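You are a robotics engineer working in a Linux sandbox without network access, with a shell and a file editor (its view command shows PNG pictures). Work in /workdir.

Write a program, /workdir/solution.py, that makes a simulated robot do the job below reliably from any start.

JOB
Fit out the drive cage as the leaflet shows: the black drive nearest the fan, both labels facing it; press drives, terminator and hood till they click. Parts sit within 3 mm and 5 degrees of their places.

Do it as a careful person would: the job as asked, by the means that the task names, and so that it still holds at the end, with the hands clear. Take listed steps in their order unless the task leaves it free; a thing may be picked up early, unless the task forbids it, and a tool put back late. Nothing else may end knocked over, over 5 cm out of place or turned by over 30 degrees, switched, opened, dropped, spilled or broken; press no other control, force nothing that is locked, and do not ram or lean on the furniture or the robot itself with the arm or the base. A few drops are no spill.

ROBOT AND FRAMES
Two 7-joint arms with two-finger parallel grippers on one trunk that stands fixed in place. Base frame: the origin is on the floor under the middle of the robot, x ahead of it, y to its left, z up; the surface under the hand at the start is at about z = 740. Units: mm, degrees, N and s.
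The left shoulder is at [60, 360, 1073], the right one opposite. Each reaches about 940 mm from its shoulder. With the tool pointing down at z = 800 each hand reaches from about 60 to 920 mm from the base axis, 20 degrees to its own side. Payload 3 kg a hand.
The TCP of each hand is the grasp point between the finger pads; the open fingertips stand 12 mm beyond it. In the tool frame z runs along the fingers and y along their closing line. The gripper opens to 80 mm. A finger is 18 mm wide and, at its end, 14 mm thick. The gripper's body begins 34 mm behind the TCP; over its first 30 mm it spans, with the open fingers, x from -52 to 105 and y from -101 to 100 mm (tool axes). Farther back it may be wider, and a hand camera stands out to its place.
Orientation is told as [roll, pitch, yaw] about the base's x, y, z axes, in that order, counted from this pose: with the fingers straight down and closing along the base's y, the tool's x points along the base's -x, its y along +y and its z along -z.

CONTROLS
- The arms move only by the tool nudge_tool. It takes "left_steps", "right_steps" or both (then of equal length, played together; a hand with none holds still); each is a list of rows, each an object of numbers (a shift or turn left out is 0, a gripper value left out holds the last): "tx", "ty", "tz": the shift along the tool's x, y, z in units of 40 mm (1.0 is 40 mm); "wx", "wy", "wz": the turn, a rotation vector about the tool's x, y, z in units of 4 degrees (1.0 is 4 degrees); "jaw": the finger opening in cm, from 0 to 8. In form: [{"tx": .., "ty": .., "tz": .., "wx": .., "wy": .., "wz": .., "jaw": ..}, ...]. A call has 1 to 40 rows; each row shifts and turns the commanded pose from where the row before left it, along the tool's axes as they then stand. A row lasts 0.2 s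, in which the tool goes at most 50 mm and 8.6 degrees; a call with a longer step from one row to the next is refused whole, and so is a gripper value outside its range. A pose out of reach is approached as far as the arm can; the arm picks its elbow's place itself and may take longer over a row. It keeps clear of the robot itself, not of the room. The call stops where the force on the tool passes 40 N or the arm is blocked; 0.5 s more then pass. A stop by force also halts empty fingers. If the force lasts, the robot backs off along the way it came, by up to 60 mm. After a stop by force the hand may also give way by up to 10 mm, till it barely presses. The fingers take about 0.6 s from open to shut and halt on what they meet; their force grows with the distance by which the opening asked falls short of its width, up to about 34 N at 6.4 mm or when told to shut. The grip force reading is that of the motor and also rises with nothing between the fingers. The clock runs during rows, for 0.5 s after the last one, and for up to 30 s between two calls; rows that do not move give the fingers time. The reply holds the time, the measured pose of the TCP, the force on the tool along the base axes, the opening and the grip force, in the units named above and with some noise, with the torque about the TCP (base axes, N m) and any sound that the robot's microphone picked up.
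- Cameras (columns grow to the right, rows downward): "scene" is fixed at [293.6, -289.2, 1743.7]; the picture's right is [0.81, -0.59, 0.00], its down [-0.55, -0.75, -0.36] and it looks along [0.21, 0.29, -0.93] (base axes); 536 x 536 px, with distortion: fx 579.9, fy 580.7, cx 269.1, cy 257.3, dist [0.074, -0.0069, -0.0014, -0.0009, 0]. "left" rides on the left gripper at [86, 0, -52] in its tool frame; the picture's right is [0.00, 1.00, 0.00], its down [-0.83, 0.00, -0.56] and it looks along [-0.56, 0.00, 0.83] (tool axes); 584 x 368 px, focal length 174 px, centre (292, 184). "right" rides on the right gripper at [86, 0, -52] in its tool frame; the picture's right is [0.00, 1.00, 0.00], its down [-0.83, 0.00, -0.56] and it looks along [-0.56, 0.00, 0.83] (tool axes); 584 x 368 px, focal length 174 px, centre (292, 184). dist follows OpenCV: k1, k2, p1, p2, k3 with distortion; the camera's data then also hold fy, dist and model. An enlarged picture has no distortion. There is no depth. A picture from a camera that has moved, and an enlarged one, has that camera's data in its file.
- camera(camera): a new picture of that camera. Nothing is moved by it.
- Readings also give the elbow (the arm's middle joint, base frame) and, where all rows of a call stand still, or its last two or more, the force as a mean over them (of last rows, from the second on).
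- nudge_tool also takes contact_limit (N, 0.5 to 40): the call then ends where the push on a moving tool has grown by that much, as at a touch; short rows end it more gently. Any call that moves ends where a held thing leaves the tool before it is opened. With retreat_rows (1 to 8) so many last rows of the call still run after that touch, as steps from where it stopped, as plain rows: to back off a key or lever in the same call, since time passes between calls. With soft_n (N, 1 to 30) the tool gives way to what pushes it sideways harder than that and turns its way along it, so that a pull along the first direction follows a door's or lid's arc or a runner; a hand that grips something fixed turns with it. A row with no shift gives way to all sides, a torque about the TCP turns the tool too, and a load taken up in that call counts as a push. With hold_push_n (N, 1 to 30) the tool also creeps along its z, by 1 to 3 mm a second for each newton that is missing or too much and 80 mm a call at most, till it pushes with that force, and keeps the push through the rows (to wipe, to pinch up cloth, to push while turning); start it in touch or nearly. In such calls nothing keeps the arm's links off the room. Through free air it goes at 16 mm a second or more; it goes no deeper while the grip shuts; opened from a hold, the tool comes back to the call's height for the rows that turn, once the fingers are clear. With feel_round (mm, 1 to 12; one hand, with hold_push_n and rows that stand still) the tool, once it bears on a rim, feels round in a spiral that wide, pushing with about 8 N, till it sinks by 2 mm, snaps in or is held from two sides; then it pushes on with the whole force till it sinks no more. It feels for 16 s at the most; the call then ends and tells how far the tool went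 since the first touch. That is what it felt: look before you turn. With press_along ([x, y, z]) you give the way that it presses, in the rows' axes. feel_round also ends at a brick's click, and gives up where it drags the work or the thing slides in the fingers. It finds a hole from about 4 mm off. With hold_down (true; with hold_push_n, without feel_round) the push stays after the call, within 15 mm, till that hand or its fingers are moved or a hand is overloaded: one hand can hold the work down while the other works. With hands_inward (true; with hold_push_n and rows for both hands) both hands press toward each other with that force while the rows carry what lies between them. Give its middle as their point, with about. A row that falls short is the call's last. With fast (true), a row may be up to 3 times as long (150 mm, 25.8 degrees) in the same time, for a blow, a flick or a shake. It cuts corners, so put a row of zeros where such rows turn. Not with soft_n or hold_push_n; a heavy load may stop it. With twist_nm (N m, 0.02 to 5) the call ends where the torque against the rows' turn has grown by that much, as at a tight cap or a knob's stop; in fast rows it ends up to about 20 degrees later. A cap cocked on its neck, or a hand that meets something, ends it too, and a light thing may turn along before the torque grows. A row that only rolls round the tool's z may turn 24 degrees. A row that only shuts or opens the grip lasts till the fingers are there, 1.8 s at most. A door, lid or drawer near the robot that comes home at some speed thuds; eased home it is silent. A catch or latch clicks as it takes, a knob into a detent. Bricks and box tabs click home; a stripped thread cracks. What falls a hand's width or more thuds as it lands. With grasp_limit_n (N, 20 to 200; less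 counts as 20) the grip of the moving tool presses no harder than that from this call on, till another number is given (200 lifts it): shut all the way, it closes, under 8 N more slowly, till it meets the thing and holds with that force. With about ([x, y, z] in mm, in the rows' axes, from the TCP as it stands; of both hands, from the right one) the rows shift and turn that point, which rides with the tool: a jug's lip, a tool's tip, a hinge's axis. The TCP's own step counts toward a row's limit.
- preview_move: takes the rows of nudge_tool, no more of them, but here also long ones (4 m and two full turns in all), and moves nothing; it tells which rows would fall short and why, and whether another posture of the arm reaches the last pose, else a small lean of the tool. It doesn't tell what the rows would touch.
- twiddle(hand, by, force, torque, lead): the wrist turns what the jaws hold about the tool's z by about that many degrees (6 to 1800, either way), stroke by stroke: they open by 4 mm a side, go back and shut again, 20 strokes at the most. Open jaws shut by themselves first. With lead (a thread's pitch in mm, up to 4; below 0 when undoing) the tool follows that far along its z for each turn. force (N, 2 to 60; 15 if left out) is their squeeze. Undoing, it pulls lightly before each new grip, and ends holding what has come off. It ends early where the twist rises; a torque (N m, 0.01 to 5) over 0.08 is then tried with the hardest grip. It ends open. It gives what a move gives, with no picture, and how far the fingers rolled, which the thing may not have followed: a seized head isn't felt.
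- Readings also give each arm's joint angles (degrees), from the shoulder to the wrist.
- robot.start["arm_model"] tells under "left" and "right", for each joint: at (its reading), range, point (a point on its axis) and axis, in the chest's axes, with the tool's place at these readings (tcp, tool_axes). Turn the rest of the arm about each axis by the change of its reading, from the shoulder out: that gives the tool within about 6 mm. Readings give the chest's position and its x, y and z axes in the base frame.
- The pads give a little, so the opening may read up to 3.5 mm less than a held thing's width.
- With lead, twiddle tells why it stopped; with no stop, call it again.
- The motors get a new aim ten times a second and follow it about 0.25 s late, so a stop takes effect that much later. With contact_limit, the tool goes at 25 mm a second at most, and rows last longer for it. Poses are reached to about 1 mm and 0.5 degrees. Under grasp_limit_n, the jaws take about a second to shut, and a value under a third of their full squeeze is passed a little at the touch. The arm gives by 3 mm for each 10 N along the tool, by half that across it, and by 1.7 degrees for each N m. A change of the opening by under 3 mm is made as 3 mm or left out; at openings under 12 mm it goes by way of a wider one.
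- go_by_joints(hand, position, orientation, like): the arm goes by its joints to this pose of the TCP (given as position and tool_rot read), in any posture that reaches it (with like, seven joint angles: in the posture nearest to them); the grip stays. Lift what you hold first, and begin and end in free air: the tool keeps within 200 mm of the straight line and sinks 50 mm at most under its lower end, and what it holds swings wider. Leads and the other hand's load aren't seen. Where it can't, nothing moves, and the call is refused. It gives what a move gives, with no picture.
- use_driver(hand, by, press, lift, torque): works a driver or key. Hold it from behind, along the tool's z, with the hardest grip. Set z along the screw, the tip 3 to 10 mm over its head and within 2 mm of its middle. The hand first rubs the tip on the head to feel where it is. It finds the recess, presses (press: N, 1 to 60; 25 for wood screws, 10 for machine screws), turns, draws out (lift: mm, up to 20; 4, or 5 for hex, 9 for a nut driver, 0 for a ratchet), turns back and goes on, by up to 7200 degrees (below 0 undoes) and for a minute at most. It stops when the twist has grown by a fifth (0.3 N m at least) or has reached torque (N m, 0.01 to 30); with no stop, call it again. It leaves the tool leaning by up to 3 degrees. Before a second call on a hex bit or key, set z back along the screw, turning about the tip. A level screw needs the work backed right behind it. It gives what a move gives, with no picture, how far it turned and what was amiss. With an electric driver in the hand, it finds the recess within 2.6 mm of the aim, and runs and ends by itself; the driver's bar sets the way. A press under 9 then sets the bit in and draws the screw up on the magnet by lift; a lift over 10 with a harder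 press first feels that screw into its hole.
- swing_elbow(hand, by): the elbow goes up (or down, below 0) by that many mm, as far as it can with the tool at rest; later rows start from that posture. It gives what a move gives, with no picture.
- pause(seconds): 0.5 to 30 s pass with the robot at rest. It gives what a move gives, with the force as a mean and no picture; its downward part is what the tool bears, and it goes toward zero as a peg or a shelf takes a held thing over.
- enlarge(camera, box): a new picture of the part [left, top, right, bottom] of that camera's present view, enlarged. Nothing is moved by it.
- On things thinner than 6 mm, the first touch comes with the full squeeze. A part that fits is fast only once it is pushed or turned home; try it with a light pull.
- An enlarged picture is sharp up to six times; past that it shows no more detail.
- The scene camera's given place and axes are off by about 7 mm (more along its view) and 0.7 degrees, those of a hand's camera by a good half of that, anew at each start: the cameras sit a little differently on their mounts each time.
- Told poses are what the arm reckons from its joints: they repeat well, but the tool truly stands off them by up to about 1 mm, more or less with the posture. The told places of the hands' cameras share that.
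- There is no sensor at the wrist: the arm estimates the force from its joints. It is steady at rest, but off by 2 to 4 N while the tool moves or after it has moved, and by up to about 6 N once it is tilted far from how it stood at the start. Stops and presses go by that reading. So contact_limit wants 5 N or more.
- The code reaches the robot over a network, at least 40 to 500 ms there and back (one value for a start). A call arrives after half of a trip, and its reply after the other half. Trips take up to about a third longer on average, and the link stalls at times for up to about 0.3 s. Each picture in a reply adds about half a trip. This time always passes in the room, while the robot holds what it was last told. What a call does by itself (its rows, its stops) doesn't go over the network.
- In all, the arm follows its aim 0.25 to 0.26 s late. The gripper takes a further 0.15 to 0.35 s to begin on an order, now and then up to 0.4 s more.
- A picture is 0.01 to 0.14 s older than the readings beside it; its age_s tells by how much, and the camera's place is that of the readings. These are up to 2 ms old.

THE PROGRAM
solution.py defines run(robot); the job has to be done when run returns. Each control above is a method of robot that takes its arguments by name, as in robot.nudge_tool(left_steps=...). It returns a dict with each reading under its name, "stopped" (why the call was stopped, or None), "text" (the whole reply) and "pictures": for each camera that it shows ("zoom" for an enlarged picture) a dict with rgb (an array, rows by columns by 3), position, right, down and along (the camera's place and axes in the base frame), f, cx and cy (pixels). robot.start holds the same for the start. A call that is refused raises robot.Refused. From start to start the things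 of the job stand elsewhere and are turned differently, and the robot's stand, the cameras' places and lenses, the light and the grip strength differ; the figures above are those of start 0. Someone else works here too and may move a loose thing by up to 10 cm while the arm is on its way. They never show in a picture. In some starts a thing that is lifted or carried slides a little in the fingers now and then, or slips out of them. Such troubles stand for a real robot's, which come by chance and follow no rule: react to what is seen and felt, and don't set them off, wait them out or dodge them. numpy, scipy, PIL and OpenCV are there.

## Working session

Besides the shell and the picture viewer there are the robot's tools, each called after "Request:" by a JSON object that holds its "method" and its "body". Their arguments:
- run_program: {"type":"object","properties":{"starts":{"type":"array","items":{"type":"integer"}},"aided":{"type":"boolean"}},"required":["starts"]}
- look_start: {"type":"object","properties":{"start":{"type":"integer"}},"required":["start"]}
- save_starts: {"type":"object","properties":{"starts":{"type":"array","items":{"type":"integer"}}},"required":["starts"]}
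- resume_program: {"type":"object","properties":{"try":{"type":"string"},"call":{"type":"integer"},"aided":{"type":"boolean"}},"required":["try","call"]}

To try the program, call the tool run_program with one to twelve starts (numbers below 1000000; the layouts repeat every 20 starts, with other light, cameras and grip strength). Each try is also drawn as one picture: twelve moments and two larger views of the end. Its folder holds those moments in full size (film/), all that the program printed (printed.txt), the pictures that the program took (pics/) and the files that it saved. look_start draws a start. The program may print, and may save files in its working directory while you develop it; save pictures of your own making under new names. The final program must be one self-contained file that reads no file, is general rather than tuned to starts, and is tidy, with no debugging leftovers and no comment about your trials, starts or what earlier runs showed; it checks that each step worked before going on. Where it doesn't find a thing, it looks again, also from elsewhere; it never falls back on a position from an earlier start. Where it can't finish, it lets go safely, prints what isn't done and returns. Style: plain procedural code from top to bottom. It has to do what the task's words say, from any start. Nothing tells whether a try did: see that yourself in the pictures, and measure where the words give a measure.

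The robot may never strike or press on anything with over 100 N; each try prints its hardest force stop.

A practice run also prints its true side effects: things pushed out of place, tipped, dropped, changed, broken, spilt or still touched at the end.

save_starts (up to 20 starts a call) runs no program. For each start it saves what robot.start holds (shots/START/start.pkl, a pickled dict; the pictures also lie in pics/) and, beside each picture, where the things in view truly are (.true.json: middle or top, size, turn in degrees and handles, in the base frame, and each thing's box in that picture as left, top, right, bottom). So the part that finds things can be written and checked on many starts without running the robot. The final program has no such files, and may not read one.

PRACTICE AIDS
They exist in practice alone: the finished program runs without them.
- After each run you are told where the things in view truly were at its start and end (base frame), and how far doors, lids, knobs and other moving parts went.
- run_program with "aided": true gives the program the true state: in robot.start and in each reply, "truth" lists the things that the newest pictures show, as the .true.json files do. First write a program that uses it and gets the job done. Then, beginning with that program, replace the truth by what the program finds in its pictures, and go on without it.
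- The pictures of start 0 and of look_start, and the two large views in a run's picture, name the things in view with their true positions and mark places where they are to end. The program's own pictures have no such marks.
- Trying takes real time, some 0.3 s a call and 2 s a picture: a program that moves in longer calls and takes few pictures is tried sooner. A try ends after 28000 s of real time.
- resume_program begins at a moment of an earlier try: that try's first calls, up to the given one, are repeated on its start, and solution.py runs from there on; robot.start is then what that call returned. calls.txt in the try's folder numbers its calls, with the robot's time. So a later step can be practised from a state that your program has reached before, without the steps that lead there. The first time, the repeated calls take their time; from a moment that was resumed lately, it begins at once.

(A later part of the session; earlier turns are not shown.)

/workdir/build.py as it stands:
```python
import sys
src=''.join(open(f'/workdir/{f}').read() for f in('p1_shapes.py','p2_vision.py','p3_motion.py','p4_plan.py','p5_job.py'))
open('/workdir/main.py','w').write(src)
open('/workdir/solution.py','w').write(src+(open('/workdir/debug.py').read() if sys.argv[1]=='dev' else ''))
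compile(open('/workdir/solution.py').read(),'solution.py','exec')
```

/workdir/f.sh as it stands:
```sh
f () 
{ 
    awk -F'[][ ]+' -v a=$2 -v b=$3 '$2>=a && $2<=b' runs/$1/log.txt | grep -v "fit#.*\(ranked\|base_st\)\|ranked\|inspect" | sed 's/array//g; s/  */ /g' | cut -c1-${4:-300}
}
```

Request:
{"method": "run_program", "body": {"starts": [228,229,230,231,232,233,234,235,236,237,238,239]}}

```text
start 228: the program ran to its end; ended at 621 s after 355 calls; force stops 0; side effects: none; picture: runs/047_start228/film.png
truly, at the start (base frame, mm): drive cage middle [652.0, -71.0, 812.0], turned -78.0 degrees; guide rail middle [651.0, 269.0, 823.0], turned 81.0 degrees; guide rail middle [643.0, 217.0, 823.0], turned 81.0 degrees; guide rail middle [635.0, 166.0, 823.0], turned -99.0 degrees; guide rail middle [627.0, 114.0, 823.0], turned -99.0 degrees; fan cassette middle [560.0, 257.0, 801.0], turned -99.0 degrees; dust filter middle [544.0, 154.0, 801.0], turned -99.0 degrees; silver disk drive middle [685.0, -308.0, 828.0], turned -90.0 degrees; black disk drive middle [625.0, -308.0, 828.0], turned -90.0 degrees; terminator middle [562.0, -411.0, 771.0], turned -90.0 degrees; cage hood middle [515.0, -303.0, 777.0], turned 111.0 degrees; rail holder middle [601.0, 198.0, 762.0], turned -99.0 degrees; drive holder middle [602.0, -338.0, 765.0], turned -90.0 degrees
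truly, at the end (base frame, mm): drive cage middle [652.0, -71.0, 812.0], turned -78.0 degrees; guide rail middle [643.0, 4.0, 833.0], turned 102.0 degrees; guide rail middle [692.0, 15.0, 833.0], turned 102.0 degrees; guide rail middle [664.0, -96.0, 833.0], turned -78.0 degrees; guide rail middle [713.0, -86.0, 833.0], turned -78.0 degrees; fan cassette middle [612.0, -54.0, 836.0], turned -78.0 degrees; dust filter middle [593.0, -59.0, 836.0], turned -78.0 degrees; silver disk drive middle [703.0, -35.0, 830.0], turned -78.0 degrees; black disk drive middle [654.0, -46.0, 830.0], turned -78.0 degrees; terminator middle [615.0, -164.0, 775.0], turned -79.0 degrees; cage hood middle [678.0, -40.0, 904.0], turned 102.0 degrees; drive holder middle [601.0, -338.0, 765.0], turned -90.0 degrees
The cage is fitted out.

start 229: the program ran to its end; ended at 642 s after 352 calls; force stops 0; side effects: none; picture: runs/047_start229/film.png
truly, at the start (base frame, mm): drive cage middle [619.0, 10.0, 812.0], turned 158.0 degrees; guide rail middle [586.0, 368.0, 823.0], turned 95.0 degrees; guide rail middle [591.0, 316.0, 823.0], turned 95.0 degrees; guide rail middle [596.0, 264.0, 823.0], turned -85.0 degrees; guide rail middle [601.0, 212.0, 823.0], turned -85.0 degrees; fan cassette middle [501.0, 334.0, 801.0], turned -85.0 degrees; dust filter middle [511.0, 230.0, 801.0], turned -85.0 degrees; silver disk drive middle [650.0, -221.0, 828.0], turned -86.0 degrees; black disk drive middle [590.0, -226.0, 828.0], turned -86.0 degrees; terminator middle [534.0, -332.0, 771.0], turned -86.0 degrees; cage hood middle [500.0, -246.0, 777.0], turned 95.0 degrees; drive holder middle [568.0, -257.0, 765.0], turned -86.0 degrees; rail holder middle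 [556.0, 287.0, 762.0], turned -85.0 degrees
truly, at the end (base frame, mm): drive cage middle [619.0, 10.0, 812.0], turned 158.0 degrees; guide rail middle [669.0, -71.0, 833.0], turned -22.0 degrees; guide rail middle [687.0, -24.0, 833.0], turned -22.0 degrees; guide rail middle [592.0, 13.0, 833.0], turned 158.0 degrees; guide rail middle [573.0, -33.0, 833.0], turned 158.0 degrees; fan cassette middle [655.0, 34.0, 836.0], turned 158.0 degrees; dust filter middle [662.0, 52.0, 836.0], turned 158.0 degrees; silver disk drive middle [621.0, -52.0, 830.0], turned 158.0 degrees; black disk drive middle [639.0, -6.0, 830.0], turned 158.0 degrees; terminator middle [562.0, 92.0, 775.0], turned 158.0 degrees; cage hood middle [630.0, -29.0, 904.0], turned -22.0 degrees; drive holder middle [568.0, -257.0, 765.0], turned -86.0 degrees
Trouble: the rail 2 slipped out of the fingers.
Trouble: the hood is not where it was.
The cage is fitted out.

start 230: the program ran to its end; ended at 599 s after 354 calls; force stops 0; side effects: none; picture: runs/047_start230/film.png
truly, at the start (base frame, mm): drive cage middle [621.0, 80.0, 812.0], turned -101.0 degrees; guide rail middle [630.0, 420.0, 823.0], turned 97.0 degrees; guide rail middle [636.0, 369.0, 823.0], turned 97.0 degrees; guide rail middle [642.0, 317.0, 823.0], turned -83.0 degrees; guide rail middle [648.0, 265.0, 823.0], turned -83.0 degrees; fan cassette middle [545.0, 384.0, 801.0], turned -83.0 degrees; dust filter middle [557.0, 281.0, 801.0], turned -83.0 degrees; silver disk drive middle [718.0, -146.0, 828.0], turned -85.0 degrees; black disk drive middle [658.0, -151.0, 828.0], turned -85.0 degrees; terminator middle [603.0, -258.0, 771.0], turned -85.0 degrees; cage hood middle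 [528.0, -116.0, 775.0], turned -176.0 degrees; rail holder middle [601.0, 338.0, 762.0], turned -83.0 degrees; drive holder middle [636.0, -183.0, 765.0], turned -85.0 degrees
truly, at the end (base frame, mm): drive cage middle [621.0, 80.0, 812.0], turned -101.0 degrees; guide rail middle [642.0, 154.0, 833.0], turned 79.0 degrees; guide rail middle [691.0, 145.0, 833.0], turned 79.0 degrees; guide rail middle [623.0, 53.0, 833.0], turned -101.0 degrees; guide rail middle [672.0, 44.0, 833.0], turned -101.0 degrees; fan cassette middle [590.0, 112.0, 836.0], turned -101.0 degrees; dust filter middle [572.0, 115.0, 836.0], turned -101.0 degrees; silver disk drive middle [682.0, 94.0, 830.0], turned -101.0 degrees; black disk drive middle [632.0, 103.0, 830.0], turned -101.0 degrees; terminator middle [551.0, 9.0, 775.0], turned -101.0 degrees; cage hood middle [657.0, 98.0, 904.0], turned 79.0 degrees; drive holder middle [635.0, -183.0, 765.0], turned -85.0 degrees
The cage is fitted out.

start 231: the program ran to its end; ended at 848 s after 438 calls; force stops 0; side effects: none; picture: runs/047_start231/film.png
truly, at the start (base frame, mm): drive cage middle [682.0, -85.0, 812.0], turned 8.0 degrees; guide rail middle [653.0, 220.0, 823.0], turned 86.0 degrees; guide rail middle [649.0, 168.0, 823.0], turned 86.0 degrees; guide rail middle [646.0, 116.0, 823.0], turned -94.0 degrees; guide rail middle [642.0, 64.0, 823.0], turned -94.0 degrees; fan cassette middle [563.0, 200.0, 801.0], turned -94.0 degrees; dust filter middle [556.0, 96.0, 801.0], turned -94.0 degrees; silver disk drive middle [685.0, -320.0, 828.0], turned -93.0 degrees; black disk drive middle [625.0, -317.0, 828.0], turned -93.0 degrees; terminator middle [556.0, -416.0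, 771.0], turned -93.0 degrees; cage hood middle [535.0, -313.0, 777.0], turned -93.0 degrees; drive holder middle [599.0, -346.0, 765.0], turned -93.0 degrees; rail holder middle [609.0, 145.0, 762.0], turned -94.0 degrees
truly, at the end (base frame, mm): drive cage middle [682.0, -85.0, 812.0], turned 8.0 degrees; guide rail middle [701.0, -25.0, 833.0], turned 8.0 degrees; guide rail middle [599.0, -38.0, 833.0], turned -173.0 degrees; guide rail middle [605.0, -88.0, 833.0], turned -173.0 degrees; guide rail middle [707.0, -75.0, 833.0], turned 7.0 degrees; fan cassette middle [662.0, -124.0, 836.0], turned 8.0 degrees; dust filter middle [664.0, -143.0, 836.0], turned 8.0 degrees; silver disk drive middle [649.0, -32.0, 830.0], turned 7.0 degrees; black disk drive middle [656.0, -81.0, 830.0], turned 7.0 degrees; terminator middle [771.0, -129.0, 774.0], turned 7.0 degrees; cage hood middle [653.0, -57.0, 904.0], turned 8.0 degrees; drive holder middle [600.0, -346.0, 765.0], turned -93.0 degrees
Trouble: the terminator slipped out of the fingers.
Trouble: the terminator slipped out of the fingers.
The cage is fitted out.

start 232: the program ran to its end; ended at 793 s after 401 calls; force stops 0; side effects: none; picture: runs/047_start232/film.png
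truly, at the start (base frame, mm): drive cage middle [712.0, -91.0, 812.0], turned 119.0 degrees; guide rail middle [718.0, 266.0, 823.0], turned 88.0 degrees; guide rail middle [716.0, 214.0, 823.0], turned 88.0 degrees; guide rail middle [714.0, 162.0, 823.0], turned -92.0 degrees; guide rail middle [712.0, 110.0, 823.0], turned -92.0 degrees; fan cassette middle [629.0, 243.0, 801.0], turned -92.0 degrees; dust filter middle [625.0, 139.0, 801.0], turned -92.0 degrees; silver disk drive middle [743.0, -316.0, 828.0], turned -87.0 degrees; black disk drive middle [683.0, -319.0, 828.0], turned -87.0 degrees; terminator middle [623.0, -423.0, 771.0], turned -87.0 degrees; cage hood middle [559.0, -319.0, 777.0], turned 161.0 degrees; rail holder middle [677.0, 189.0, 762.0], turned -92.0 degrees; drive holder middle [660.0, -350.0, 765.0], turned -87.0 degrees
truly, at the end (base frame, mm): drive cage middle [712.0, -91.0, 812.0], turned 119.0 degrees; guide rail middle [693.0, -71.0, 833.0], turned 119.0 degrees; guide rail middle [650.0, -95.0, 833.0], turned 119.0 degrees; guide rail middle [743.0, -161.0, 833.0], turned -61.0 degrees; guide rail middle [700.0, -185.0, 833.0], turned -61.0 degrees; fan cassette middle [755.0, -96.0, 836.0], turned 119.0 degrees; dust filter middle [772.0, -86.0, 836.0], turned 119.0 degrees; silver disk drive middle [674.0, -140.0, 830.0], turned 119.0 degrees; black disk drive middle [718.0, -116.0, 830.0], turned 119.0 degrees; terminator middle [719.0, 9.0, 775.0], turned 119.0 degrees; cage hood middle [696.0, -128.0, 904.0], turned -61.0 degrees
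The cage is fitted out.

start 233: the program ran to its end; ended at 765 s after 397 calls; force stops 0; side effects: none; picture: runs/047_start233/film.png
truly, at the start (base frame, mm): drive cage middle [585.0, 55.0, 812.0], turned 94.0 degrees; guide rail middle [587.0, 417.0, 823.0], turned 78.0 degrees; guide rail middle [577.0, 366.0, 823.0], turned 78.0 degrees; guide rail middle [566.0, 315.0, 823.0], turned -102.0 degrees; guide rail middle [555.0, 264.0, 823.0], turned -102.0 degrees; fan cassette middle [496.0, 409.0, 801.0], turned -102.0 degrees; dust filter middle [475.0, 307.0, 801.0], turned -102.0 degrees; silver disk drive middle [653.0, -173.0, 828.0], turned -85.0 degrees; black disk drive middle [593.0, -179.0, 828.0], turned -85.0 degrees; terminator middle [539.0, -287.0, 771.0], turned -85.0 degrees; cage hood middle [446.0, -193.0, 777.0], turned -118.0 degrees; rail holder middle [534.0, 348.0, 762.0], turned -102.0 degrees; drive holder middle [572.0, -211.0, 765.0], turned -85.0 degrees
truly, at the end (base frame, mm): drive cage middle [585.0, 55.0, 812.0], turned 94.0 degrees; guide rail middle [583.0, -22.0, 833.0], turned -86.0 degrees; guide rail middle [534.0, -25.0, 833.0], turned -86.0 degrees; guide rail middle [576.0, 81.0, 833.0], turned 94.0 degrees; guide rail middle [526.0, 77.0, 833.0], turned 94.0 degrees; fan cassette middle [622.0, 33.0, 836.0], turned 94.0 degrees; dust filter middle [642.0, 33.0, 836.0], turned 94.0 degrees; silver disk drive middle [530.0, 26.0, 830.0], turned 94.0 degrees; black disk drive middle [580.0, 29.0, 830.0], turned 94.0 degrees; terminator middle [634.0, 142.0, 775.0], turned 94.0 degrees; cage hood middle [555.0, 28.0, 904.0], turned -86.0 degrees; drive holder middle [572.0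, -211.0, 765.0], turned -85.0 degrees
The cage is fitted out.

start 234: the program ran to its end; ended at 686 s after 381 calls; force stops 0; side effects: none; picture: runs/047_start234/film.png
truly, at the start (base frame, mm): drive cage middle [579.0, -59.0, 812.0], turned 164.0 degrees; guide rail middle [587.0, 270.0, 823.0], turned 88.0 degrees; guide rail middle [586.0, 218.0, 823.0], turned 88.0 degrees; guide rail middle [584.0, 166.0, 823.0], turned -92.0 degrees; guide rail middle [583.0, 114.0, 823.0], turned -92.0 degrees; fan cassette middle [499.0, 246.0, 801.0], turned -92.0 degrees; dust filter middle [496.0, 142.0, 801.0], turned -92.0 degrees; silver disk drive middle [650.0, -324.0, 828.0], turned -88.0 degrees; black disk drive middle [591.0, -326.0, 828.0], turned -88.0 degrees; terminator middle [530.0, -430.0, 771.0], turned -88.0 degrees; cage hood middle [445.0, -301.0, 774.0], turned 53.0 degrees; rail holder middle [547.0, 193.0, 762.0], turned -92.0 degrees; drive holder middle [568.0, -357.0, 765.0], turned -88.0 degrees
truly, at the end (base frame, mm): drive cage middle [579.0, -59.0, 812.0], turned 164.0 degrees; guide rail middle [551.0, -58.0, 833.0], turned 164.0 degrees; guide rail middle [537.0, -107.0, 833.0], turned 164.0 degrees; guide rail middle [636.0, -136.0, 833.0], turned -16.0 degrees; guide rail middle [650.0, -87.0, 833.0], turned -16.0 degrees; fan cassette middle [613.0, -32.0, 836.0], turned 164.0 degrees; dust filter middle [618.0, -13.0, 836.0], turned 164.0 degrees; silver disk drive middle [587.0, -121.0, 830.0], turned 164.0 degrees; black disk drive middle [601.0, -73.0, 830.0], turned 164.0 degrees; terminator middle [514.0, 16.0, 775.0], turned 164.0 degrees; cage hood middle [594.0, -97.0, 904.0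], turned -16.0 degrees; drive holder middle [568.0, -357.0, 765.0], turned -88.0 degrees
The cage is fitted out.

start 235: the program ran to its end; ended at 730 s after 399 calls; force stops 0; side effects: none; picture: runs/047_start235/film.png
truly, at the start (base frame, mm): drive cage middle [590.0, 29.0, 812.0], turned -19.0 degrees; guide rail middle [617.0, 360.0, 823.0], turned 70.0 degrees; guide rail middle [599.0, 311.0, 823.0], turned 70.0 degrees; guide rail middle [581.0, 262.0, 823.0], turned -110.0 degrees; guide rail middle [563.0, 213.0, 823.0], turned -110.0 degrees; fan cassette middle [563.0, 369.0, 801.0], turned 78.0 degrees; dust filter middle [490.0, 268.0, 801.0], turned -110.0 degrees; silver disk drive middle [660.0, -206.0, 828.0], turned -83.0 degrees; black disk drive middle [600.0, -212.0, 828.0], turned -83.0 degrees; terminator middle [548.0, -321.0, 771.0], turned -83.0 degrees; cage hood middle [511.0, -223.0, 777.0], turned -83.0 degrees; rail holder middle [555.0, 300.0, 762.0], turned -110.0 degrees; drive holder middle [580.0, -245.0, 765.0], turned -83.0 degrees
truly, at the end (base frame, mm): drive cage middle [590.0, 29.0, 812.0], turned -19.0 degrees; guide rail middle [617.0, 27.0, 833.0], turned -20.0 degrees; guide rail middle [634.0, 74.0, 833.0], turned -20.0 degrees; guide rail middle [520.0, 61.0, 833.0], turned 161.0 degrees; guide rail middle [536.0, 108.0, 833.0], turned 161.0 degrees; fan cassette middle [554.0, 4.0, 836.0], turned 161.0 degrees; dust filter middle [547.0, -15.0, 836.0], turned 161.0 degrees; silver disk drive middle [585.0, 91.0, 830.0], turned -19.0 degrees; black disk drive middle [568.0, 43.0, 830.0], turned -19.0 degrees; terminator middle [650.0, -51.0, 774.0], turned -19.0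 degrees; cage hood middle [577.0, 67.0, 904.0], turned -19.0 degrees; drive holder middle [580.0, -245.0, 765.0], turned -83.0 degrees
Trouble: the filter slipped out of the fingers.
The cage is fitted out.

start 236: the program ran to its end; ended at 931 s after 448 calls; force stops 0; side effects: none; picture: runs/047_start236/film.png
truly, at the start (base frame, mm): drive cage middle [559.0, -38.0, 812.0], turned 122.0 degrees; guide rail middle [557.0, 310.0, 823.0], turned 87.0 degrees; guide rail middle [555.0, 258.0, 823.0], turned 87.0 degrees; guide rail middle [553.0, 206.0, 823.0], turned -93.0 degrees; guide rail middle [550.0, 154.0, 823.0], turned -93.0 degrees; fan cassette middle [468.0, 288.0, 801.0], turned -93.0 degrees; dust filter middle [463.0, 184.0, 801.0], turned -93.0 degrees; silver disk drive middle [605.0, -269.0, 828.0], turned -85.0 degrees; black disk drive middle [545.0, -274.0, 828.0], turned -85.0 degrees; terminator middle [491.0, -382.0, 771.0], turned -85.0 degrees; cage hood middle [455.0, -283.0, 777.0], turned -85.0 degrees; drive holder middle [524.0, -306.0, 765.0], turned -85.0 degrees; rail holder middle [516.0, 234.0, 762.0], turned -93.0 degrees
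truly, at the end (base frame, mm): drive cage middle [559.0, -38.0, 812.0], turned 122.0 degrees; guide rail middle [594.0, -107.0, 833.0], turned -58.0 degrees; guide rail middle [552.0, -134.0, 833.0], turned -58.0 degrees; guide rail middle [539.0, -20.0, 833.0], turned 122.0 degrees; guide rail middle [497.0, -46.0, 833.0], turned 122.0 degrees; fan cassette middle [603.0, -41.0, 836.0], turned 122.0 degrees; dust filter middle [619.0, -30.0, 836.0], turned 122.0 degrees; silver disk drive middle [524.0, -90.0, 830.0], turned 122.0 degrees; black disk drive middle [567.0, -63.0, 830.0], turned 122.0 degrees; terminator middle [561.0, 61.0, 774.0], turned -58.0 degrees; cage hood middle [546.0, -77.0, 904.0], turned -58.0 degrees; drive holder middle [524.0, -306.0, 765.0], turned -85.0 degrees
Trouble: the terminator slipped out of the fingers.
Trouble: the terminator slipped out of the fingers.
Trouble: the terminator is not where it was.
The cage is fitted out.

start 237: the program ran to its end; ended at 675 s after 356 calls; force stops 0; side effects: none; picture: runs/047_start237/film.png
truly, at the start (base frame, mm): drive cage middle [541.0, -73.0, 812.0], turned -98.0 degrees; guide rail middle [540.0, 270.0, 823.0], turned 88.0 degrees; guide rail middle [538.0, 218.0, 823.0], turned 88.0 degrees; guide rail middle [536.0, 166.0, 823.0], turned -92.0 degrees; guide rail middle [534.0, 114.0, 823.0], turned -92.0 degrees; fan cassette middle [451.0, 247.0, 801.0], turned -92.0 degrees; dust filter middle [447.0, 143.0, 801.0], turned -92.0 degrees; silver disk drive middle [618.0, -339.0, 828.0], turned -93.0 degrees; black disk drive middle [558.0, -335.0, 828.0], turned -93.0 degrees; terminator middle [488.0, -434.0, 771.0], turned -93.0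 degrees; cage hood middle [436.0, -280.0, 775.0], turned 179.0 degrees; rail holder middle [499.0, 193.0, 762.0], turned -92.0 degrees; drive holder middle [532.0, -364.0, 765.0], turned -93.0 degrees; drive cage leaflet middle [851.0, -73.0, 873.0], turned -81.0 degrees
truly, at the end (base frame, mm): drive cage middle [541.0, -73.0, 812.0], turned -98.0 degrees; guide rail middle [558.0, 2.0, 833.0], turned 82.0 degrees; guide rail middle [608.0, -5.0, 833.0], turned 82.0 degrees; guide rail middle [544.0, -100.0, 833.0], turned -98.0 degrees; guide rail middle [594.0, -107.0, 833.0], turned -98.0 degrees; fan cassette middle [509.0, -43.0, 836.0], turned -98.0 degrees; dust filter middle [490.0, -40.0, 836.0], turned -98.0 degrees; silver disk drive middle [601.0, -56.0, 830.0], turned -98.0 degrees; black disk drive middle [551.0, -49.0, 830.0], turned -98.0 degrees; terminator middle [474.0, -147.0, 775.0], turned -99.0 degrees; cage hood middle [576.0, -53.0, 904.0], turned 82.0 degrees; drive holder middle [532.0, -364.0, 765.0], turned -93.0 degrees
The cage is fitted out.

start 238: the program ran to its end; ended at 983 s after 470 calls; force stops 0; side effects: none; picture: runs/047_start238/film.png
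truly, at the start (base frame, mm): drive cage middle [612.0, -25.0, 812.0], turned 156.0 degrees; guide rail middle [584.0, 311.0, 823.0], turned 81.0 degrees; guide rail middle [576.0, 260.0, 823.0], turned 81.0 degrees; guide rail middle [568.0, 209.0, 823.0], turned -99.0 degrees; guide rail middle [560.0, 157.0, 823.0], turned -99.0 degrees; fan cassette middle [493.0, 299.0, 801.0], turned -99.0 degrees; dust filter middle [477.0, 197.0, 801.0], turned -99.0 degrees; silver disk drive middle [664.0, -271.0, 828.0], turned -91.0 degrees; black disk drive middle [604.0, -270.0, 828.0], turned -91.0 degrees; terminator middle [538.0, -371.0, 771.0], turned -91.0 degrees; cage hood middle [446.0, -278.0, 776.0], turned -97.0 degrees; drive holder middle [580.0, -300.0, 765.0], turned -91.0 degrees; rail holder middle [535.0, 240.0, 762.0], turned -99.0 degrees
truly, at the end (base frame, mm): drive cage middle [612.0, -25.0, 812.0], turned 156.0 degrees; guide rail middle [585.0, -20.0, 833.0], turned 156.0 degrees; guide rail middle [658.0, -108.0, 833.0], turned -25.0 degrees; fan cassette middle [649.0, -2.0, 836.0], turned 156.0 degrees; dust filter middle [657.0, 15.0, 836.0], turned 156.0 degrees; terminator middle [559.0, 60.0, 775.0], turned 155.0 degrees; cage hood middle [621.0, -64.0, 904.0], turned 156.0 degrees; drive holder middle [579.0, -300.0, 765.0], turned -91.0 degrees
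Trouble: the rail 3 slipped out of the fingers.
The cage is fitted out.

start 239: the program ran to its end; ended at 1348 s after 671 calls; force stops 1, the hardest at 40 N; side effects: none; picture: runs/047_start239/film.png
truly, at the start (base frame, mm): drive cage middle [698.0, -92.0, 812.0], turned 104.0 degrees; guide rail middle [693.0, 267.0, 823.0], turned 77.0 degrees; guide rail middle [682.0, 217.0, 823.0], turned 77.0 degrees; guide rail middle [670.0, 166.0, 823.0], turned -103.0 degrees; guide rail middle [659.0, 115.0, 823.0], turned -103.0 degrees; fan cassette middle [602.0, 262.0, 801.0], turned -103.0 degrees; dust filter middle [579.0, 160.0, 801.0], turned -103.0 degrees; silver disk drive middle [741.0, -323.0, 828.0], turned -94.0 degrees; black disk drive middle [681.0, -318.0, 828.0], turned -94.0 degrees; terminator middle [610.0, -415.0, 771.0], turned -94.0 degrees; cage hood middle [552.0, -322.0, 777.0], turned -173.0 degrees; rail holder middle [639.0, 200.0, 762.0], turned -103.0 degrees; drive holder middle [655.0, -346.0, 765.0], turned -94.0 degrees
truly, at the end (base frame, mm): drive cage middle [696.0, -95.0, 812.0], turned 102.0 degrees; guide rail middle [683.0, -70.0, 833.0], turned 102.0 degrees; guide rail middle [705.0, -171.0, 833.0], turned -78.0 degrees; fan cassette middle [735.0, -112.0, 836.0], turned 102.0 degrees; dust filter middle [754.0, -107.0, 836.0], turned 102.0 degrees; silver disk drive middle [645.0, -131.0, 830.0], turned 102.0 degrees; terminator middle [732.0, -1.0, 775.0], turned 102.0 degrees; cage hood middle [670.0, -126.0, 904.0], turned -78.0 degrees
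Trouble: the rail 3 does not go home.
Trouble: the rail 4 slipped out of the fingers.
Trouble: the fingers met something beside the rail 4.
Trouble: the fan slipped out of the fingers.
Trouble: the hood slipped out of the fingers.
The cage is fitted out.
```

View /workdir/runs/047_start239/film.png

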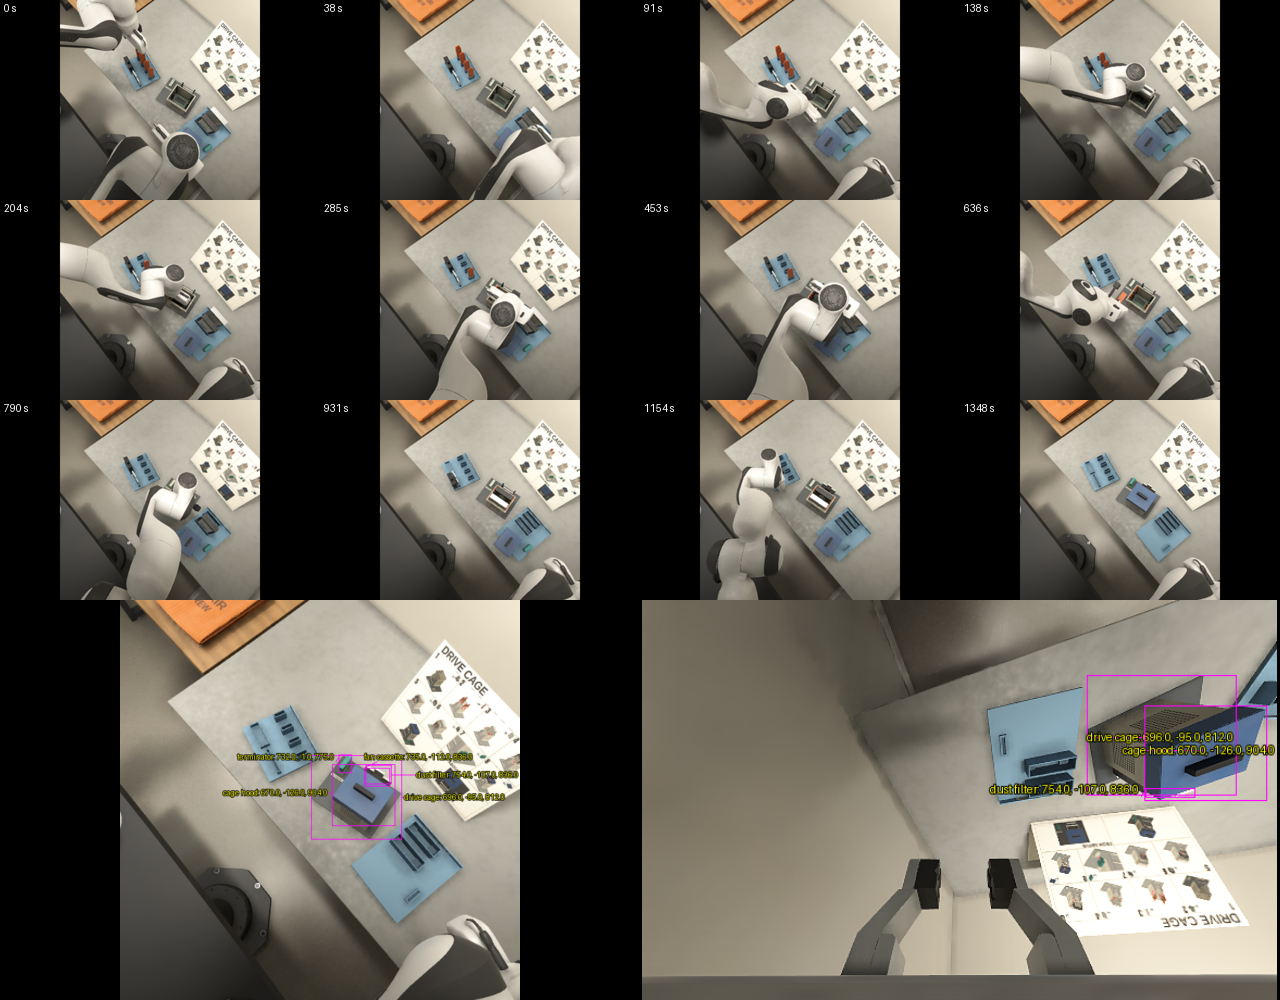

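```bash
cd /workdir && ls runs/047_start238 runs/047_start238/pics | head -20; ls runs/047_start238/pics | wc -l; ls runs/047_start238/pics | tail -30; cat runs/047_start239/printed.txt; grep -v "nudge_tool$\|camera$\|enlarge$\|go_by_joints$" runs/047_start239/calls.txt | head -20
```

```text
runs/047_start238:
calls.txt
film
film.png
pics
printed.txt
solution.py

runs/047_start238/pics:
000_left.json
000_left.png
000_right.json
000_right.png
000_scene.json
000_scene.png
009_right.json
009_right.png
010_zoom.json
010_zoom.png
013_zoom.json
212
432_zoom.json
432_zoom.png
436_zoom.json
436_zoom.png
442_zoom.json
442_zoom.png
448_zoom.json
448_zoom.png
449_zoom.json
449_zoom.png
452_zoom.json
452_zoom.png
462_zoom.json
462_zoom.png
469_zoom.json
469_zoom.png
484_zoom.json
484_zoom.png
487_zoom.json
487_zoom.png
488_zoom.json
488_zoom.png
491_zoom.json
491_zoom.png
502_zoom.json
502_zoom.png
507_zoom.json
507_zoom.png
521_zoom.json
521_zoom.png
Trouble: the rail 3 does not go home.
Trouble: the rail 4 slipped out of the fingers.
Trouble: the fingers met something beside the rail 4.
Trouble: the fan slipped out of the fingers.
Trouble: the hood slipped out of the fingers.
The cage is fitted out.
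```

```bash
cd /workdir && python3 build.py dev
```

```text
(no output)
```

Request:
{"method": "run_program", "body": {"starts": [239,231,236,238], "aided": true}}

```text
start 239: the program ran to its end; ended at 1071 s after 569 calls; force stops 0; side effects: none; picture: runs/048_start239/film.png
truly, at the start (base frame, mm): drive cage middle [698.0, -92.0, 812.0], turned 104.0 degrees; guide rail middle [693.0, 267.0, 823.0], turned 77.0 degrees; guide rail middle [682.0, 217.0, 823.0], turned 77.0 degrees; guide rail middle [670.0, 166.0, 823.0], turned -103.0 degrees; guide rail middle [659.0, 115.0, 823.0], turned -103.0 degrees; fan cassette middle [602.0, 262.0, 801.0], turned -103.0 degrees; dust filter middle [579.0, 160.0, 801.0], turned -103.0 degrees; silver disk drive middle [741.0, -323.0, 828.0], turned -94.0 degrees; black disk drive middle [681.0, -318.0, 828.0], turned -94.0 degrees; terminator middle [610.0, -415.0, 771.0], turned -94.0 degrees; cage hood middle [552.0, -322.0, 777.0], turned -173.0 degrees; rail holder middle [639.0, 200.0, 762.0], turned -103.0 degrees; drive holder middle [655.0, -346.0, 765.0], turned -94.0 degrees
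truly, at the end (base frame, mm): drive cage middle [697.0, -93.0, 812.0], turned 103.0 degrees; guide rail middle [685.0, -68.0, 833.0], turned 103.0 degrees; guide rail middle [636.0, -80.0, 833.0], turned 104.0 degrees; guide rail middle [660.0, -181.0, 833.0], turned -76.0 degrees; guide rail middle [708.0, -169.0, 833.0], turned -77.0 degrees; fan cassette middle [737.0, -108.0, 836.0], turned 103.0 degrees; dust filter middle [756.0, -105.0, 836.0], turned 103.0 degrees; silver disk drive middle [648.0, -130.0, 830.0], turned 103.0 degrees; black disk drive middle [696.0, -119.0, 830.0], turned 103.0 degrees; terminator middle [731.0, 1.0, 775.0], turned 104.0 degrees; cage hood middle [672.0, -124.0, 904.0], turned -77.0 degrees
The cage is fitted out.
real s 962 pics 114 clicks 4

start 231: the program ran to its end; ended at 646 s after 342 calls; force stops 0; side effects: none; picture: runs/048_start231/film.png
truly, at the start (base frame, mm): drive cage middle [682.0, -85.0, 812.0], turned 8.0 degrees; guide rail middle [653.0, 220.0, 823.0], turned 86.0 degrees; guide rail middle [649.0, 168.0, 823.0], turned 86.0 degrees; guide rail middle [646.0, 116.0, 823.0], turned -94.0 degrees; guide rail middle [642.0, 64.0, 823.0], turned -94.0 degrees; fan cassette middle [563.0, 200.0, 801.0], turned -94.0 degrees; dust filter middle [556.0, 96.0, 801.0], turned -94.0 degrees; silver disk drive middle [685.0, -320.0, 828.0], turned -93.0 degrees; black disk drive middle [625.0, -317.0, 828.0], turned -93.0 degrees; terminator middle [556.0, -416.0, 771.0], turned -93.0 degrees; cage hood middle [535.0, -313.0, 777.0], turned -93.0 degrees; drive holder middle [599.0, -346.0, 765.0], turned -93.0 degrees; rail holder middle [609.0, 145.0, 762.0], turned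 -94.0 degrees
truly, at the end (base frame, mm): drive cage middle [682.0, -85.0, 812.0], turned 8.0 degrees; guide rail middle [701.0, -25.0, 833.0], turned 8.0 degrees; guide rail middle [605.0, -88.0, 833.0], turned -172.0 degrees; guide rail middle [599.0, -39.0, 833.0], turned -173.0 degrees; guide rail middle [707.0, -75.0, 833.0], turned 8.0 degrees; fan cassette middle [661.0, -124.0, 836.0], turned 8.0 degrees; dust filter middle [664.0, -143.0, 836.0], turned 8.0 degrees; silver disk drive middle [649.0, -32.0, 830.0], turned 8.0 degrees; black disk drive middle [656.0, -81.0, 830.0], turned 8.0 degrees; terminator middle [771.0, -128.0, 775.0], turned 8.0 degrees; cage hood middle [653.0, -57.0, 904.0], turned 7.0 degrees; drive holder middle [599.0, -346.0, 765.0], turned -93.0 degrees
The cage is fitted out.
real s 574 pics 77 clicks 4

start 236: the program ran to its end; ended at 675 s after 341 calls; force stops 0; side effects: none; picture: runs/048_start236/film.png
truly, at the start (base frame, mm): drive cage middle [559.0, -38.0, 812.0], turned 122.0 degrees; guide rail middle [557.0, 310.0, 823.0], turned 87.0 degrees; guide rail middle [555.0, 258.0, 823.0], turned 87.0 degrees; guide rail middle [553.0, 206.0, 823.0], turned -93.0 degrees; guide rail middle [550.0, 154.0, 823.0], turned -93.0 degrees; fan cassette middle [468.0, 288.0, 801.0], turned -93.0 degrees; dust filter middle [463.0, 184.0, 801.0], turned -93.0 degrees; silver disk drive middle [605.0, -269.0, 828.0], turned -85.0 degrees; black disk drive middle [545.0, -274.0, 828.0], turned -85.0 degrees; terminator middle [491.0, -382.0, 771.0], turned -85.0 degrees; cage hood middle [455.0, -283.0, 777.0], turned -85.0 degrees; drive holder middle [524.0, -306.0, 765.0], turned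 -85.0 degrees; rail holder middle [516.0, 234.0, 762.0], turned -93.0 degrees
truly, at the end (base frame, mm): drive cage middle [559.0, -38.0, 812.0], turned 122.0 degrees; guide rail middle [594.0, -107.0, 833.0], turned -58.0 degrees; guide rail middle [552.0, -133.0, 833.0], turned -57.0 degrees; guide rail middle [539.0, -20.0, 833.0], turned 122.0 degrees; guide rail middle [497.0, -46.0, 833.0], turned 122.0 degrees; fan cassette middle [603.0, -41.0, 836.0], turned 122.0 degrees; dust filter middle [619.0, -30.0, 836.0], turned 122.0 degrees; silver disk drive middle [524.0, -90.0, 830.0], turned 123.0 degrees; black disk drive middle [567.0, -63.0, 830.0], turned 122.0 degrees; terminator middle [561.0, 61.0, 774.0], turned 122.0 degrees; cage hood middle [545.0, -77.0, 904.0], turned -58.0 degrees; drive holder middle [524.0, -306.0, 765.0], turned -85.0 degrees
The cage is fitted out.
real s 588 pics 76 clicks 4

start 238: the program ran to its end; ended at 711 s after 365 calls; force stops 0; side effects: none; picture: runs/048_start238/film.png
truly, at the start (base frame, mm): drive cage middle [612.0, -25.0, 812.0], turned 156.0 degrees; guide rail middle [584.0, 311.0, 823.0], turned 81.0 degrees; guide rail middle [576.0, 260.0, 823.0], turned 81.0 degrees; guide rail middle [568.0, 209.0, 823.0], turned -99.0 degrees; guide rail middle [560.0, 157.0, 823.0], turned -99.0 degrees; fan cassette middle [493.0, 299.0, 801.0], turned -99.0 degrees; dust filter middle [477.0, 197.0, 801.0], turned -99.0 degrees; silver disk drive middle [664.0, -271.0, 828.0], turned -91.0 degrees; black disk drive middle [604.0, -270.0, 828.0], turned -91.0 degrees; terminator middle [538.0, -371.0, 771.0], turned -91.0 degrees; cage hood middle [446.0, -278.0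, 776.0], turned -97.0 degrees; drive holder middle [580.0, -300.0, 765.0], turned -91.0 degrees; rail holder middle [535.0, 240.0, 762.0], turned -99.0 degrees
truly, at the end (base frame, mm): drive cage middle [612.0, -25.0, 812.0], turned 156.0 degrees; guide rail middle [679.0, -62.0, 833.0], turned -24.0 degrees; guide rail middle [564.0, -65.0, 833.0], turned 156.0 degrees; guide rail middle [585.0, -20.0, 833.0], turned 156.0 degrees; guide rail middle [657.0, -108.0, 833.0], turned -24.0 degrees; fan cassette middle [650.0, -2.0, 836.0], turned 156.0 degrees; dust filter middle [658.0, 15.0, 836.0], turned 156.0 degrees; silver disk drive middle [611.0, -87.0, 830.0], turned 155.0 degrees; black disk drive middle [632.0, -41.0, 830.0], turned 156.0 degrees; terminator middle [559.0, 60.0, 775.0], turned 155.0 degrees; cage hood middle [621.0, -64.0, 904.0], turned 156.0 degrees; drive holder middle [579.0, -300.0, 765.0], turned -91.0 degrees
The cage is fitted out.
real s 613 pics 80 clicks 4
```

```bash
cd /workdir && python3 lg.py 048_start239 .5 | cut -c1-600; ls runs/047_start231/pics/*.png | tail -42 | xargs -n1 basename | tr '\n' ' '; echo; cat sp.py; sed -n '300,305p' runs/047_start231/calls.txt; cat runs/047_start231/pics/$(ls runs/047_start231/pics | grep json | tail -1)
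```

```text
## 048_start239 [569  1071] PRINT real s 962 pics 114 clicks 4
 <discover cage@2> cal <discover drive holder@20> #11:take:hood=0.33 <seek hood@25> found:err [-1.7 0.03 -0.19] tilt 0/0 at [ 550. -322. 777.] zrow [ 0. -0. 1.] <discover cage@34> cal <discover rail holder@55>
[60] rail 1: L sink -0.0 ok
[82] rail 2: L !!101[stopped in row 25 (left hand): the held thing left the tool; the commanded pose is now the measured one ] !101[ the rail 2 slipped out of the fingers]
[101] rail 2: ok
[102] rail 3: R sink 91.3 sink 92.2 sink 95.6 sink 97.7 sink 100.1 sink 96.3 !168[ the rail 3 does not go home] <put_back right@168> sink 4.5 sink 6.5 sink 7.5 sink 9.1 sink 11.6 sink 6.4p low34.8
[230] rail 3: <seek rail 3@230> found:err [-1.25 -1.08 -0.36] tilt 56/56 at [620. 172. 822.] zrow [ 0.02 -0.83 0.56] R sink 0.5 ok
[277] rail 4: R sink -0.5 ok
[305] silver drive: R sink 1.6ppppp *snappppp z0.43 ok
[339] black drive: R sink 1.0pppppp *snappppp z-0.4 ok
[370] fan: {c0.0 w29 sk[0,0,0] [0,0] 'rail holder'} L sink 0.6 R sink -0.2 ok
[433] filter: R sink -0.1 ok
[462] terminator: {c0.0 w47 sk[0,0,0] [0,0] 'rail holder'} R sink -0.7 L sink 5.1pppppp *snappppp z-0.05 ok
[530] hood: R sink 1.3pppp *snappppp z-0.03 ok
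258_zoom.png 259_zoom.png 263_zoom.png 272_zoom.png 277_zoom.png 282_zoom.png 285_zoom.png 286_zoom.png 290_zoom.png 300_zoom.png 305_zoom.png 312_zoom.png 315_zoom.png 316_zoom.png 320_zoom.png 328_zoom.png 335_zoom.png 337_zoom.png 340_zoom.png 343_zoom.png 346_zoom.png 350_zoom.png 360_zoom.png 366_zoom.png 379_zoom.png 380_zoom.png 384_zoom.png 395_zoom.png 399_zoom.png 404_zoom.png 408_zoom.png 413_zoom.png 416_zoom.png 427_zoom.png 432_zoom.png 449_zoom.png 452_zoom.png 453_zoom.png 456_zoom.png 467_zoom.png 473_zoom.png 488_zoom.png 
"""sp.py run call_from call_to cols scale: pictures taken between two calls (by log order)"""
from ov import *
import re
D=load(sys.argv[1]);a,b=int(sys.argv[2]),int(sys.argv[3])
d=glob.glob(f'/workdir/runs/{sys.argv[1]}*')[0]
C=[l.split() for l in open(d+'/calls.txt')];C=[int(c[0]) for c in C if c[-1] in('camera','enlarge')]
N=[i+1 for i,c in enumerate(C) if a<c<=b];print(N)
ims=[draw(pic(D,n),[],float(sys.argv[5]),f'pic{n} call{C[n-1]}') for n in N]
mont(ims,int(sys.argv[4]))
300 576.5 s nudge_tool
301 577.8 s go_by_joints
302 577.9 s enlarge
303 579.5 s nudge_tool
304 586.8 s nudge_tool
305 587.0 s enlarge
{"position": [737.2, -45.4, 1020.0], "right": [0.1344, -0.9909, 0.0002], "down": [-0.8231, -0.1116, 0.5569], "along": [-0.5519, -0.075, -0.8306], "f": 266.7, "cx": 387.1, "cy": 247.1, "age_s": 0.032}
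```

```bash
cd /workdir && . ./f.sh; f 048_start239 102 232 200 | grep -v "PRINT\|TROUBLE in ins" | grep -v "fit#.*measure" | cut -c1-210 | head -90
```

```text
[102 180] fit#52 seated rail pic36 f=380 share=0.71 d= [-0.15 -0.51 0.18 0.09 -0.15 -0.24]
[102 180] fit#53 seated rail pic36 f=380 share=0.69 d= [ 0.08 -0.87 0.54 0.02 -0.35 -0.21]
[102 180] seated -> True
[102 180] install =========== rail 3
[102 180] next_leg -> ('', 'right', 'cost', 3.7, 'w', 4, 'skew', ([ 0., -0., 0.]), 'lean', [25, 25], 'to', 'cage', ([-51.1, 25. , 20. , 0. , 0. , 0. ]), 'tool on part', ([ -2. , 0. , 143.68, 0. , -25.
[108 193] fit#55 check_part rail pic38 f=400 share=0.78 d= [-0.29 0.17 -0. -0.05 0.01 0.22]
[108 193] fit#56 check_part rail pic38 f=400 share=0.77 d= [-0.1 0.08 -0.23 -0.12 0.1 0.22]
[113 200] way_up -> [0. 0. 1.]
[115 202] jaws -> (0, 3.3)
[116 207] pick -> ('right', 'w', 3.3, 'F', [-0.2, 2.1, 0.2], ([ -2. , 0.17, 143.8 , 0. , -24.8 , -90. ]), 'sag', 2, [39, 49, 8, 68, -34, 53, 74])
[118 211] measure -> err [ 2.78 2.24 -2.36] tilt 2/1 at [ 663. -179. 1000.] zrow [-0.01 0.04 1. ]
[124 219] measure -> err [ 2.41 1.75 -2.97] tilt 0/2 at [ 660. -179. 964.] zrow [-0.01 0.01 1. ]
[126 222] align -> (([ 0.23, -0.12, 130.69, 0.28, 0.37, 0. ]), 'sag', 0, [7, 5, 9, 127, -6, 21, 7])
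[127 226] nudge right 39 7 F [0.8, 1.7, 0.2] w 3.3 z 997.8 TOUCH 
[128 227] nudge right 32 8 F [1.3, 1.6, 2.0] w 3.3 z 997.7 TOUCH 
[129 229] nudge right 32 11 F [2.9, 3.4, 1.9] w 3.3 z 997.2 TOUCH 
[129 229] sink -> 91.3
[131 233] measure -> err [ 2.57 1.33 -3.26] tilt 0/2 at [ 660. -179. 964.] zrow [-0.01 0.01 1. ]
[131 233] align -> (([ 0.22, -0.14, 130.81, 0.29, 0.27, 0.06]), 'sag', 0, [7, 5, 10, 127, -5, 21, 6])
[132 237] nudge right 40 7 F [0.9, 1.6, -1.9] w 3.3 z 1000.9 TOUCH 
[133 239] nudge right 32 8 F [0.2, 3.1, 2.4] w 3.3 z 999.5 TOUCH 
[134 240] nudge right 32 11 F [0.9, 3.0, 2.4] w 3.3 z 998.4 TOUCH 
[134 240] sink -> 92.2
[136 245] measure -> err [ 2.81 2.32 -2.62] tilt 0/2 at [ 661. -179. 964.] zrow [-0.01 -0. 1. ]
[139 248] align -> (([ 0.68, 0.16, 131.42, -0.34, 0.2 , 0.14]), 'sag', 1, [7, 5, 9, 128, -6, 21, 7])
[140 251] nudge right 40 7 F [1.1, 1.0, 1.7] w 3.3 z 1005.3 TOUCH 
[141 253] nudge right 33 8 F [-0.2, -0.3, 2.5] w 3.3 z 1003.6 TOUCH 
[142 255] nudge right 33 11 F [1.7, 0.3, 2.6] w 3.3 z 1001.5 TOUCH 
[142 255] sink -> 95.6
[144 258] measure -> err [ 2.72 1.48 -2.71] tilt 1/2 at [ 659. -179. 963.] zrow [-0.01 -0. 1. ]
[147 261] align -> (([ 0.6 , 0.08, 130.94, -0.13, 0.64, 0.25]), 'sag', 0, [7, 4, 9, 128, -5, 21, 7])
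[148 265] nudge right 40 7 F [-0.6, 1.8, 0.8] w 3.3 z 1005.7 TOUCH 
[149 267] nudge right 33 8 F [-1.0, 2.2, 2.2] w 3.3 z 1004.3 TOUCH 
[150 268] nudge right 33 11 F [-0.3, 1.9, 2.0] w 3.3 z 1003.8 TOUCH 
[150 268] sink -> 97.7
[152 272] measure -> err [ 3.06 1.41 -3.23] tilt 1/3 at [ 659. -180. 964.] zrow [-0.01 -0.01 1. ]
[155 275] align -> (([ -0.06, -0.72, 131.39, -0.34, 0.4 , 0.43]), 'sag', 0, [7, 4, 9, 128, -5, 21, 7])
[156 278] nudge right 40 7 F [2.4, 3.3, 2.2] w 3.3 z 1007.8 TOUCH 
[157 280] nudge right 34 8 F [2.1, 2.3, 2.6] w 3.3 z 1007.3 TOUCH 
[158 282] nudge right 33 11 F [1.8, 2.9, 3.2] w 3.3 z 1006.3 TOUCH 
[158 282] sink -> 100.1
[160 285] measure -> err [ 3.69 1.52 -3.19] tilt 1/3 at [ 658. -179. 965.] zrow [-0.01 -0.01 1. ]
[164 289] align -> (([ 0.19, 0.67, 131.3 , 0.06, 0.24, -0.21]), 'sag', 0, [7, 4, 9, 128, -5, 22, 7])
[165 292] nudge right 40 7 F [-0.9, 2.6, 3.6] w 3.3 z 1005.6 TOUCH 
[166 294] nudge right 32 8 F [-0.9, 2.5, 0.5] w 3.3 z 1003.8 TOUCH 
[167 296] nudge right 33 11 F [0.2, 2.1, 1.6] w 3.3 z 1002.7 TOUCH 
[167 296] sink -> 96.3
[168 300] put_back right
[170 303] measure -> err [ 3.76 0.3 -3.19] tilt 1/3 at [ 669. 167. 1001.] zrow [-0. -0.01 1. ]
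[175 314] measure -> err [ 2.99 -0.6 -2.47] tilt 0/2 at [667. 166. 866.] zrow [0. 0. 1.]
[178 317] align -> (([-0.24, 0.47, 43.94, 0.01, -0.08, -0.19]), 'sag', 1, [40, 47, 7, 71, -34, 52, 76])
[179 322] nudge right 22 7 F [0.5, 2.2, 2.6] w 3.3 z 901.8 TOUCH 
[179 322] sink -> 4.5
[181 326] measure -> err [ 3.16 0.08 -2.2 ] tilt 1/2 at [669. 166. 868.] zrow [-0.01 0.01 1. ]
[184 329] align -> (([ 0.02, 0.82, 43.98, 0.29, 0.37, 0.16]), 'sag', 2, [40, 48, 7, 70, -34, 52, 76])
[185 333] nudge right 22 7 F [1.1, 0.8, 3.1] w 3.3 z 903.4 TOUCH 
[185 333] sink -> 6.5
[187 337] measure -> err [ 3.31 -0.26 -2.22] tilt 1/2 at [668. 167. 866.] zrow [-0.01 0.01 1. ]
[191 341] align -> (([-0.54, -0.28, 43.73, 0.11, 0.16, -0.04]), 'sag', 2, [40, 47, 6, 71, -33, 52, 76])
[192 345] nudge right 22 7 F [1.1, 1.0, 0.9] w 3.3 z 906.8 TOUCH 
[193 346] nudge right 9 8 F [1.2, -0.4, 2.2] w 3.3 z 905.4 TOUCH 
[194 348] nudge right 9 11 F [1.9, -1.1, 2.3] w 3.3 z 904.0 TOUCH 
[194 348] sink -> 7.5
[196 352] measure -> err [ 3.67 0.28 -2.83] tilt 1/3 at [669. 166. 867.] zrow [-0. -0.01 1. ]
[200 355] measure -> err [ 3.71 -0.58 -1.52] tilt 0/3 at [667. 164. 867.] zrow [-0. -0. 1.]
[200 355] align -> (([ 0.18, -0.38, 44.83, -0.19, 0.06, 0.19]), 'sag', 1, [41, 47, 5, 72, -33, 51, 77])
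[201 359] nudge right 23 7 F [-1.0, 1.4, 2.6] w 3.3 z 908.1 TOUCH 
[202 361] nudge right 10 8 F [0.8, 0.9, 0.7] w 3.3 z 905.9 TOUCH 
[203 363] nudge right 9 11 F [1.0, 1.2, 2.1] w 3.3 z 905.6 TOUCH 
[203 363] sink -> 9.1
[205 367] measure -> err [ 3.62 -0.63 -1.4 ] tilt 1/3 at [667. 164. 868.] zrow [ 0. -0.01 1. ]
[209 370] measure -> err [ 2.45 -0.11 -1.54] tilt 0/3 at [663. 166. 866.] zrow [ 0. -0.01 1. ]
[210 371] align -> (([-0.27, -0.11, 44.54, -0.42, -0.18, 0.51]), 'sag', 1, [42, 46, 5, 73, -33, 51, 77])
[211 375] nudge right 22 7 F [1.6, 0.3, 2.2] w 3.3 z 909.6 TOUCH 
[212 376] nudge right 11 8 F [2.7, 0.5, 2.1] w 3.3 z 908.7 TOUCH 
[213 378] nudge right 10 11 F [0.7, 0.7, 2.9] w 3.3 z 907.9 TOUCH 
[213 378] sink -> 11.6
[215 382] measure -> err [ 3.41 -0.15 -1.94] tilt 1/3 at [664. 164. 867.] zrow [-0. -0.01 1. ]
[219 386] align -> (([ 0.1 , -0.39, 44.1 , -0.05, -0.06, 0.29]), 'sag', 1, [42, 46, 4, 73, -32, 51, 77])
[220 390] nudge right 22 7 F [0.0, 0.8, 1.2] w 3.3 z 904.3 TOUCH 
[221 391] nudge right 8 8 F [1.6, 0.7, 1.1] w 3.3 z 902.8 TOUCH 
[221 391] sink -> 6.4
[225 406] nudge right 40 7 F [-1.4, 0.3, 3.2] w 3.3 z 928.4 TOUCH 
[226 408] nudge right 21 9 F [-0.9, 0.5, 3.4] w 3.3 z 928.6 TOUCH 
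[227 410] bear -> (([0.8, 0. , 0.6]), 2, ([328.44, -90.31, 21.48, 0.56, 0.69, -28.05]))
[227 410] lower -> (np.float64(34.8), [-0.8, 1.5, 2.6])
[229 412] jaws -> (15.3, 15.2)
[230 414] install =========== rail 3
[230 414] seek rail 3
```

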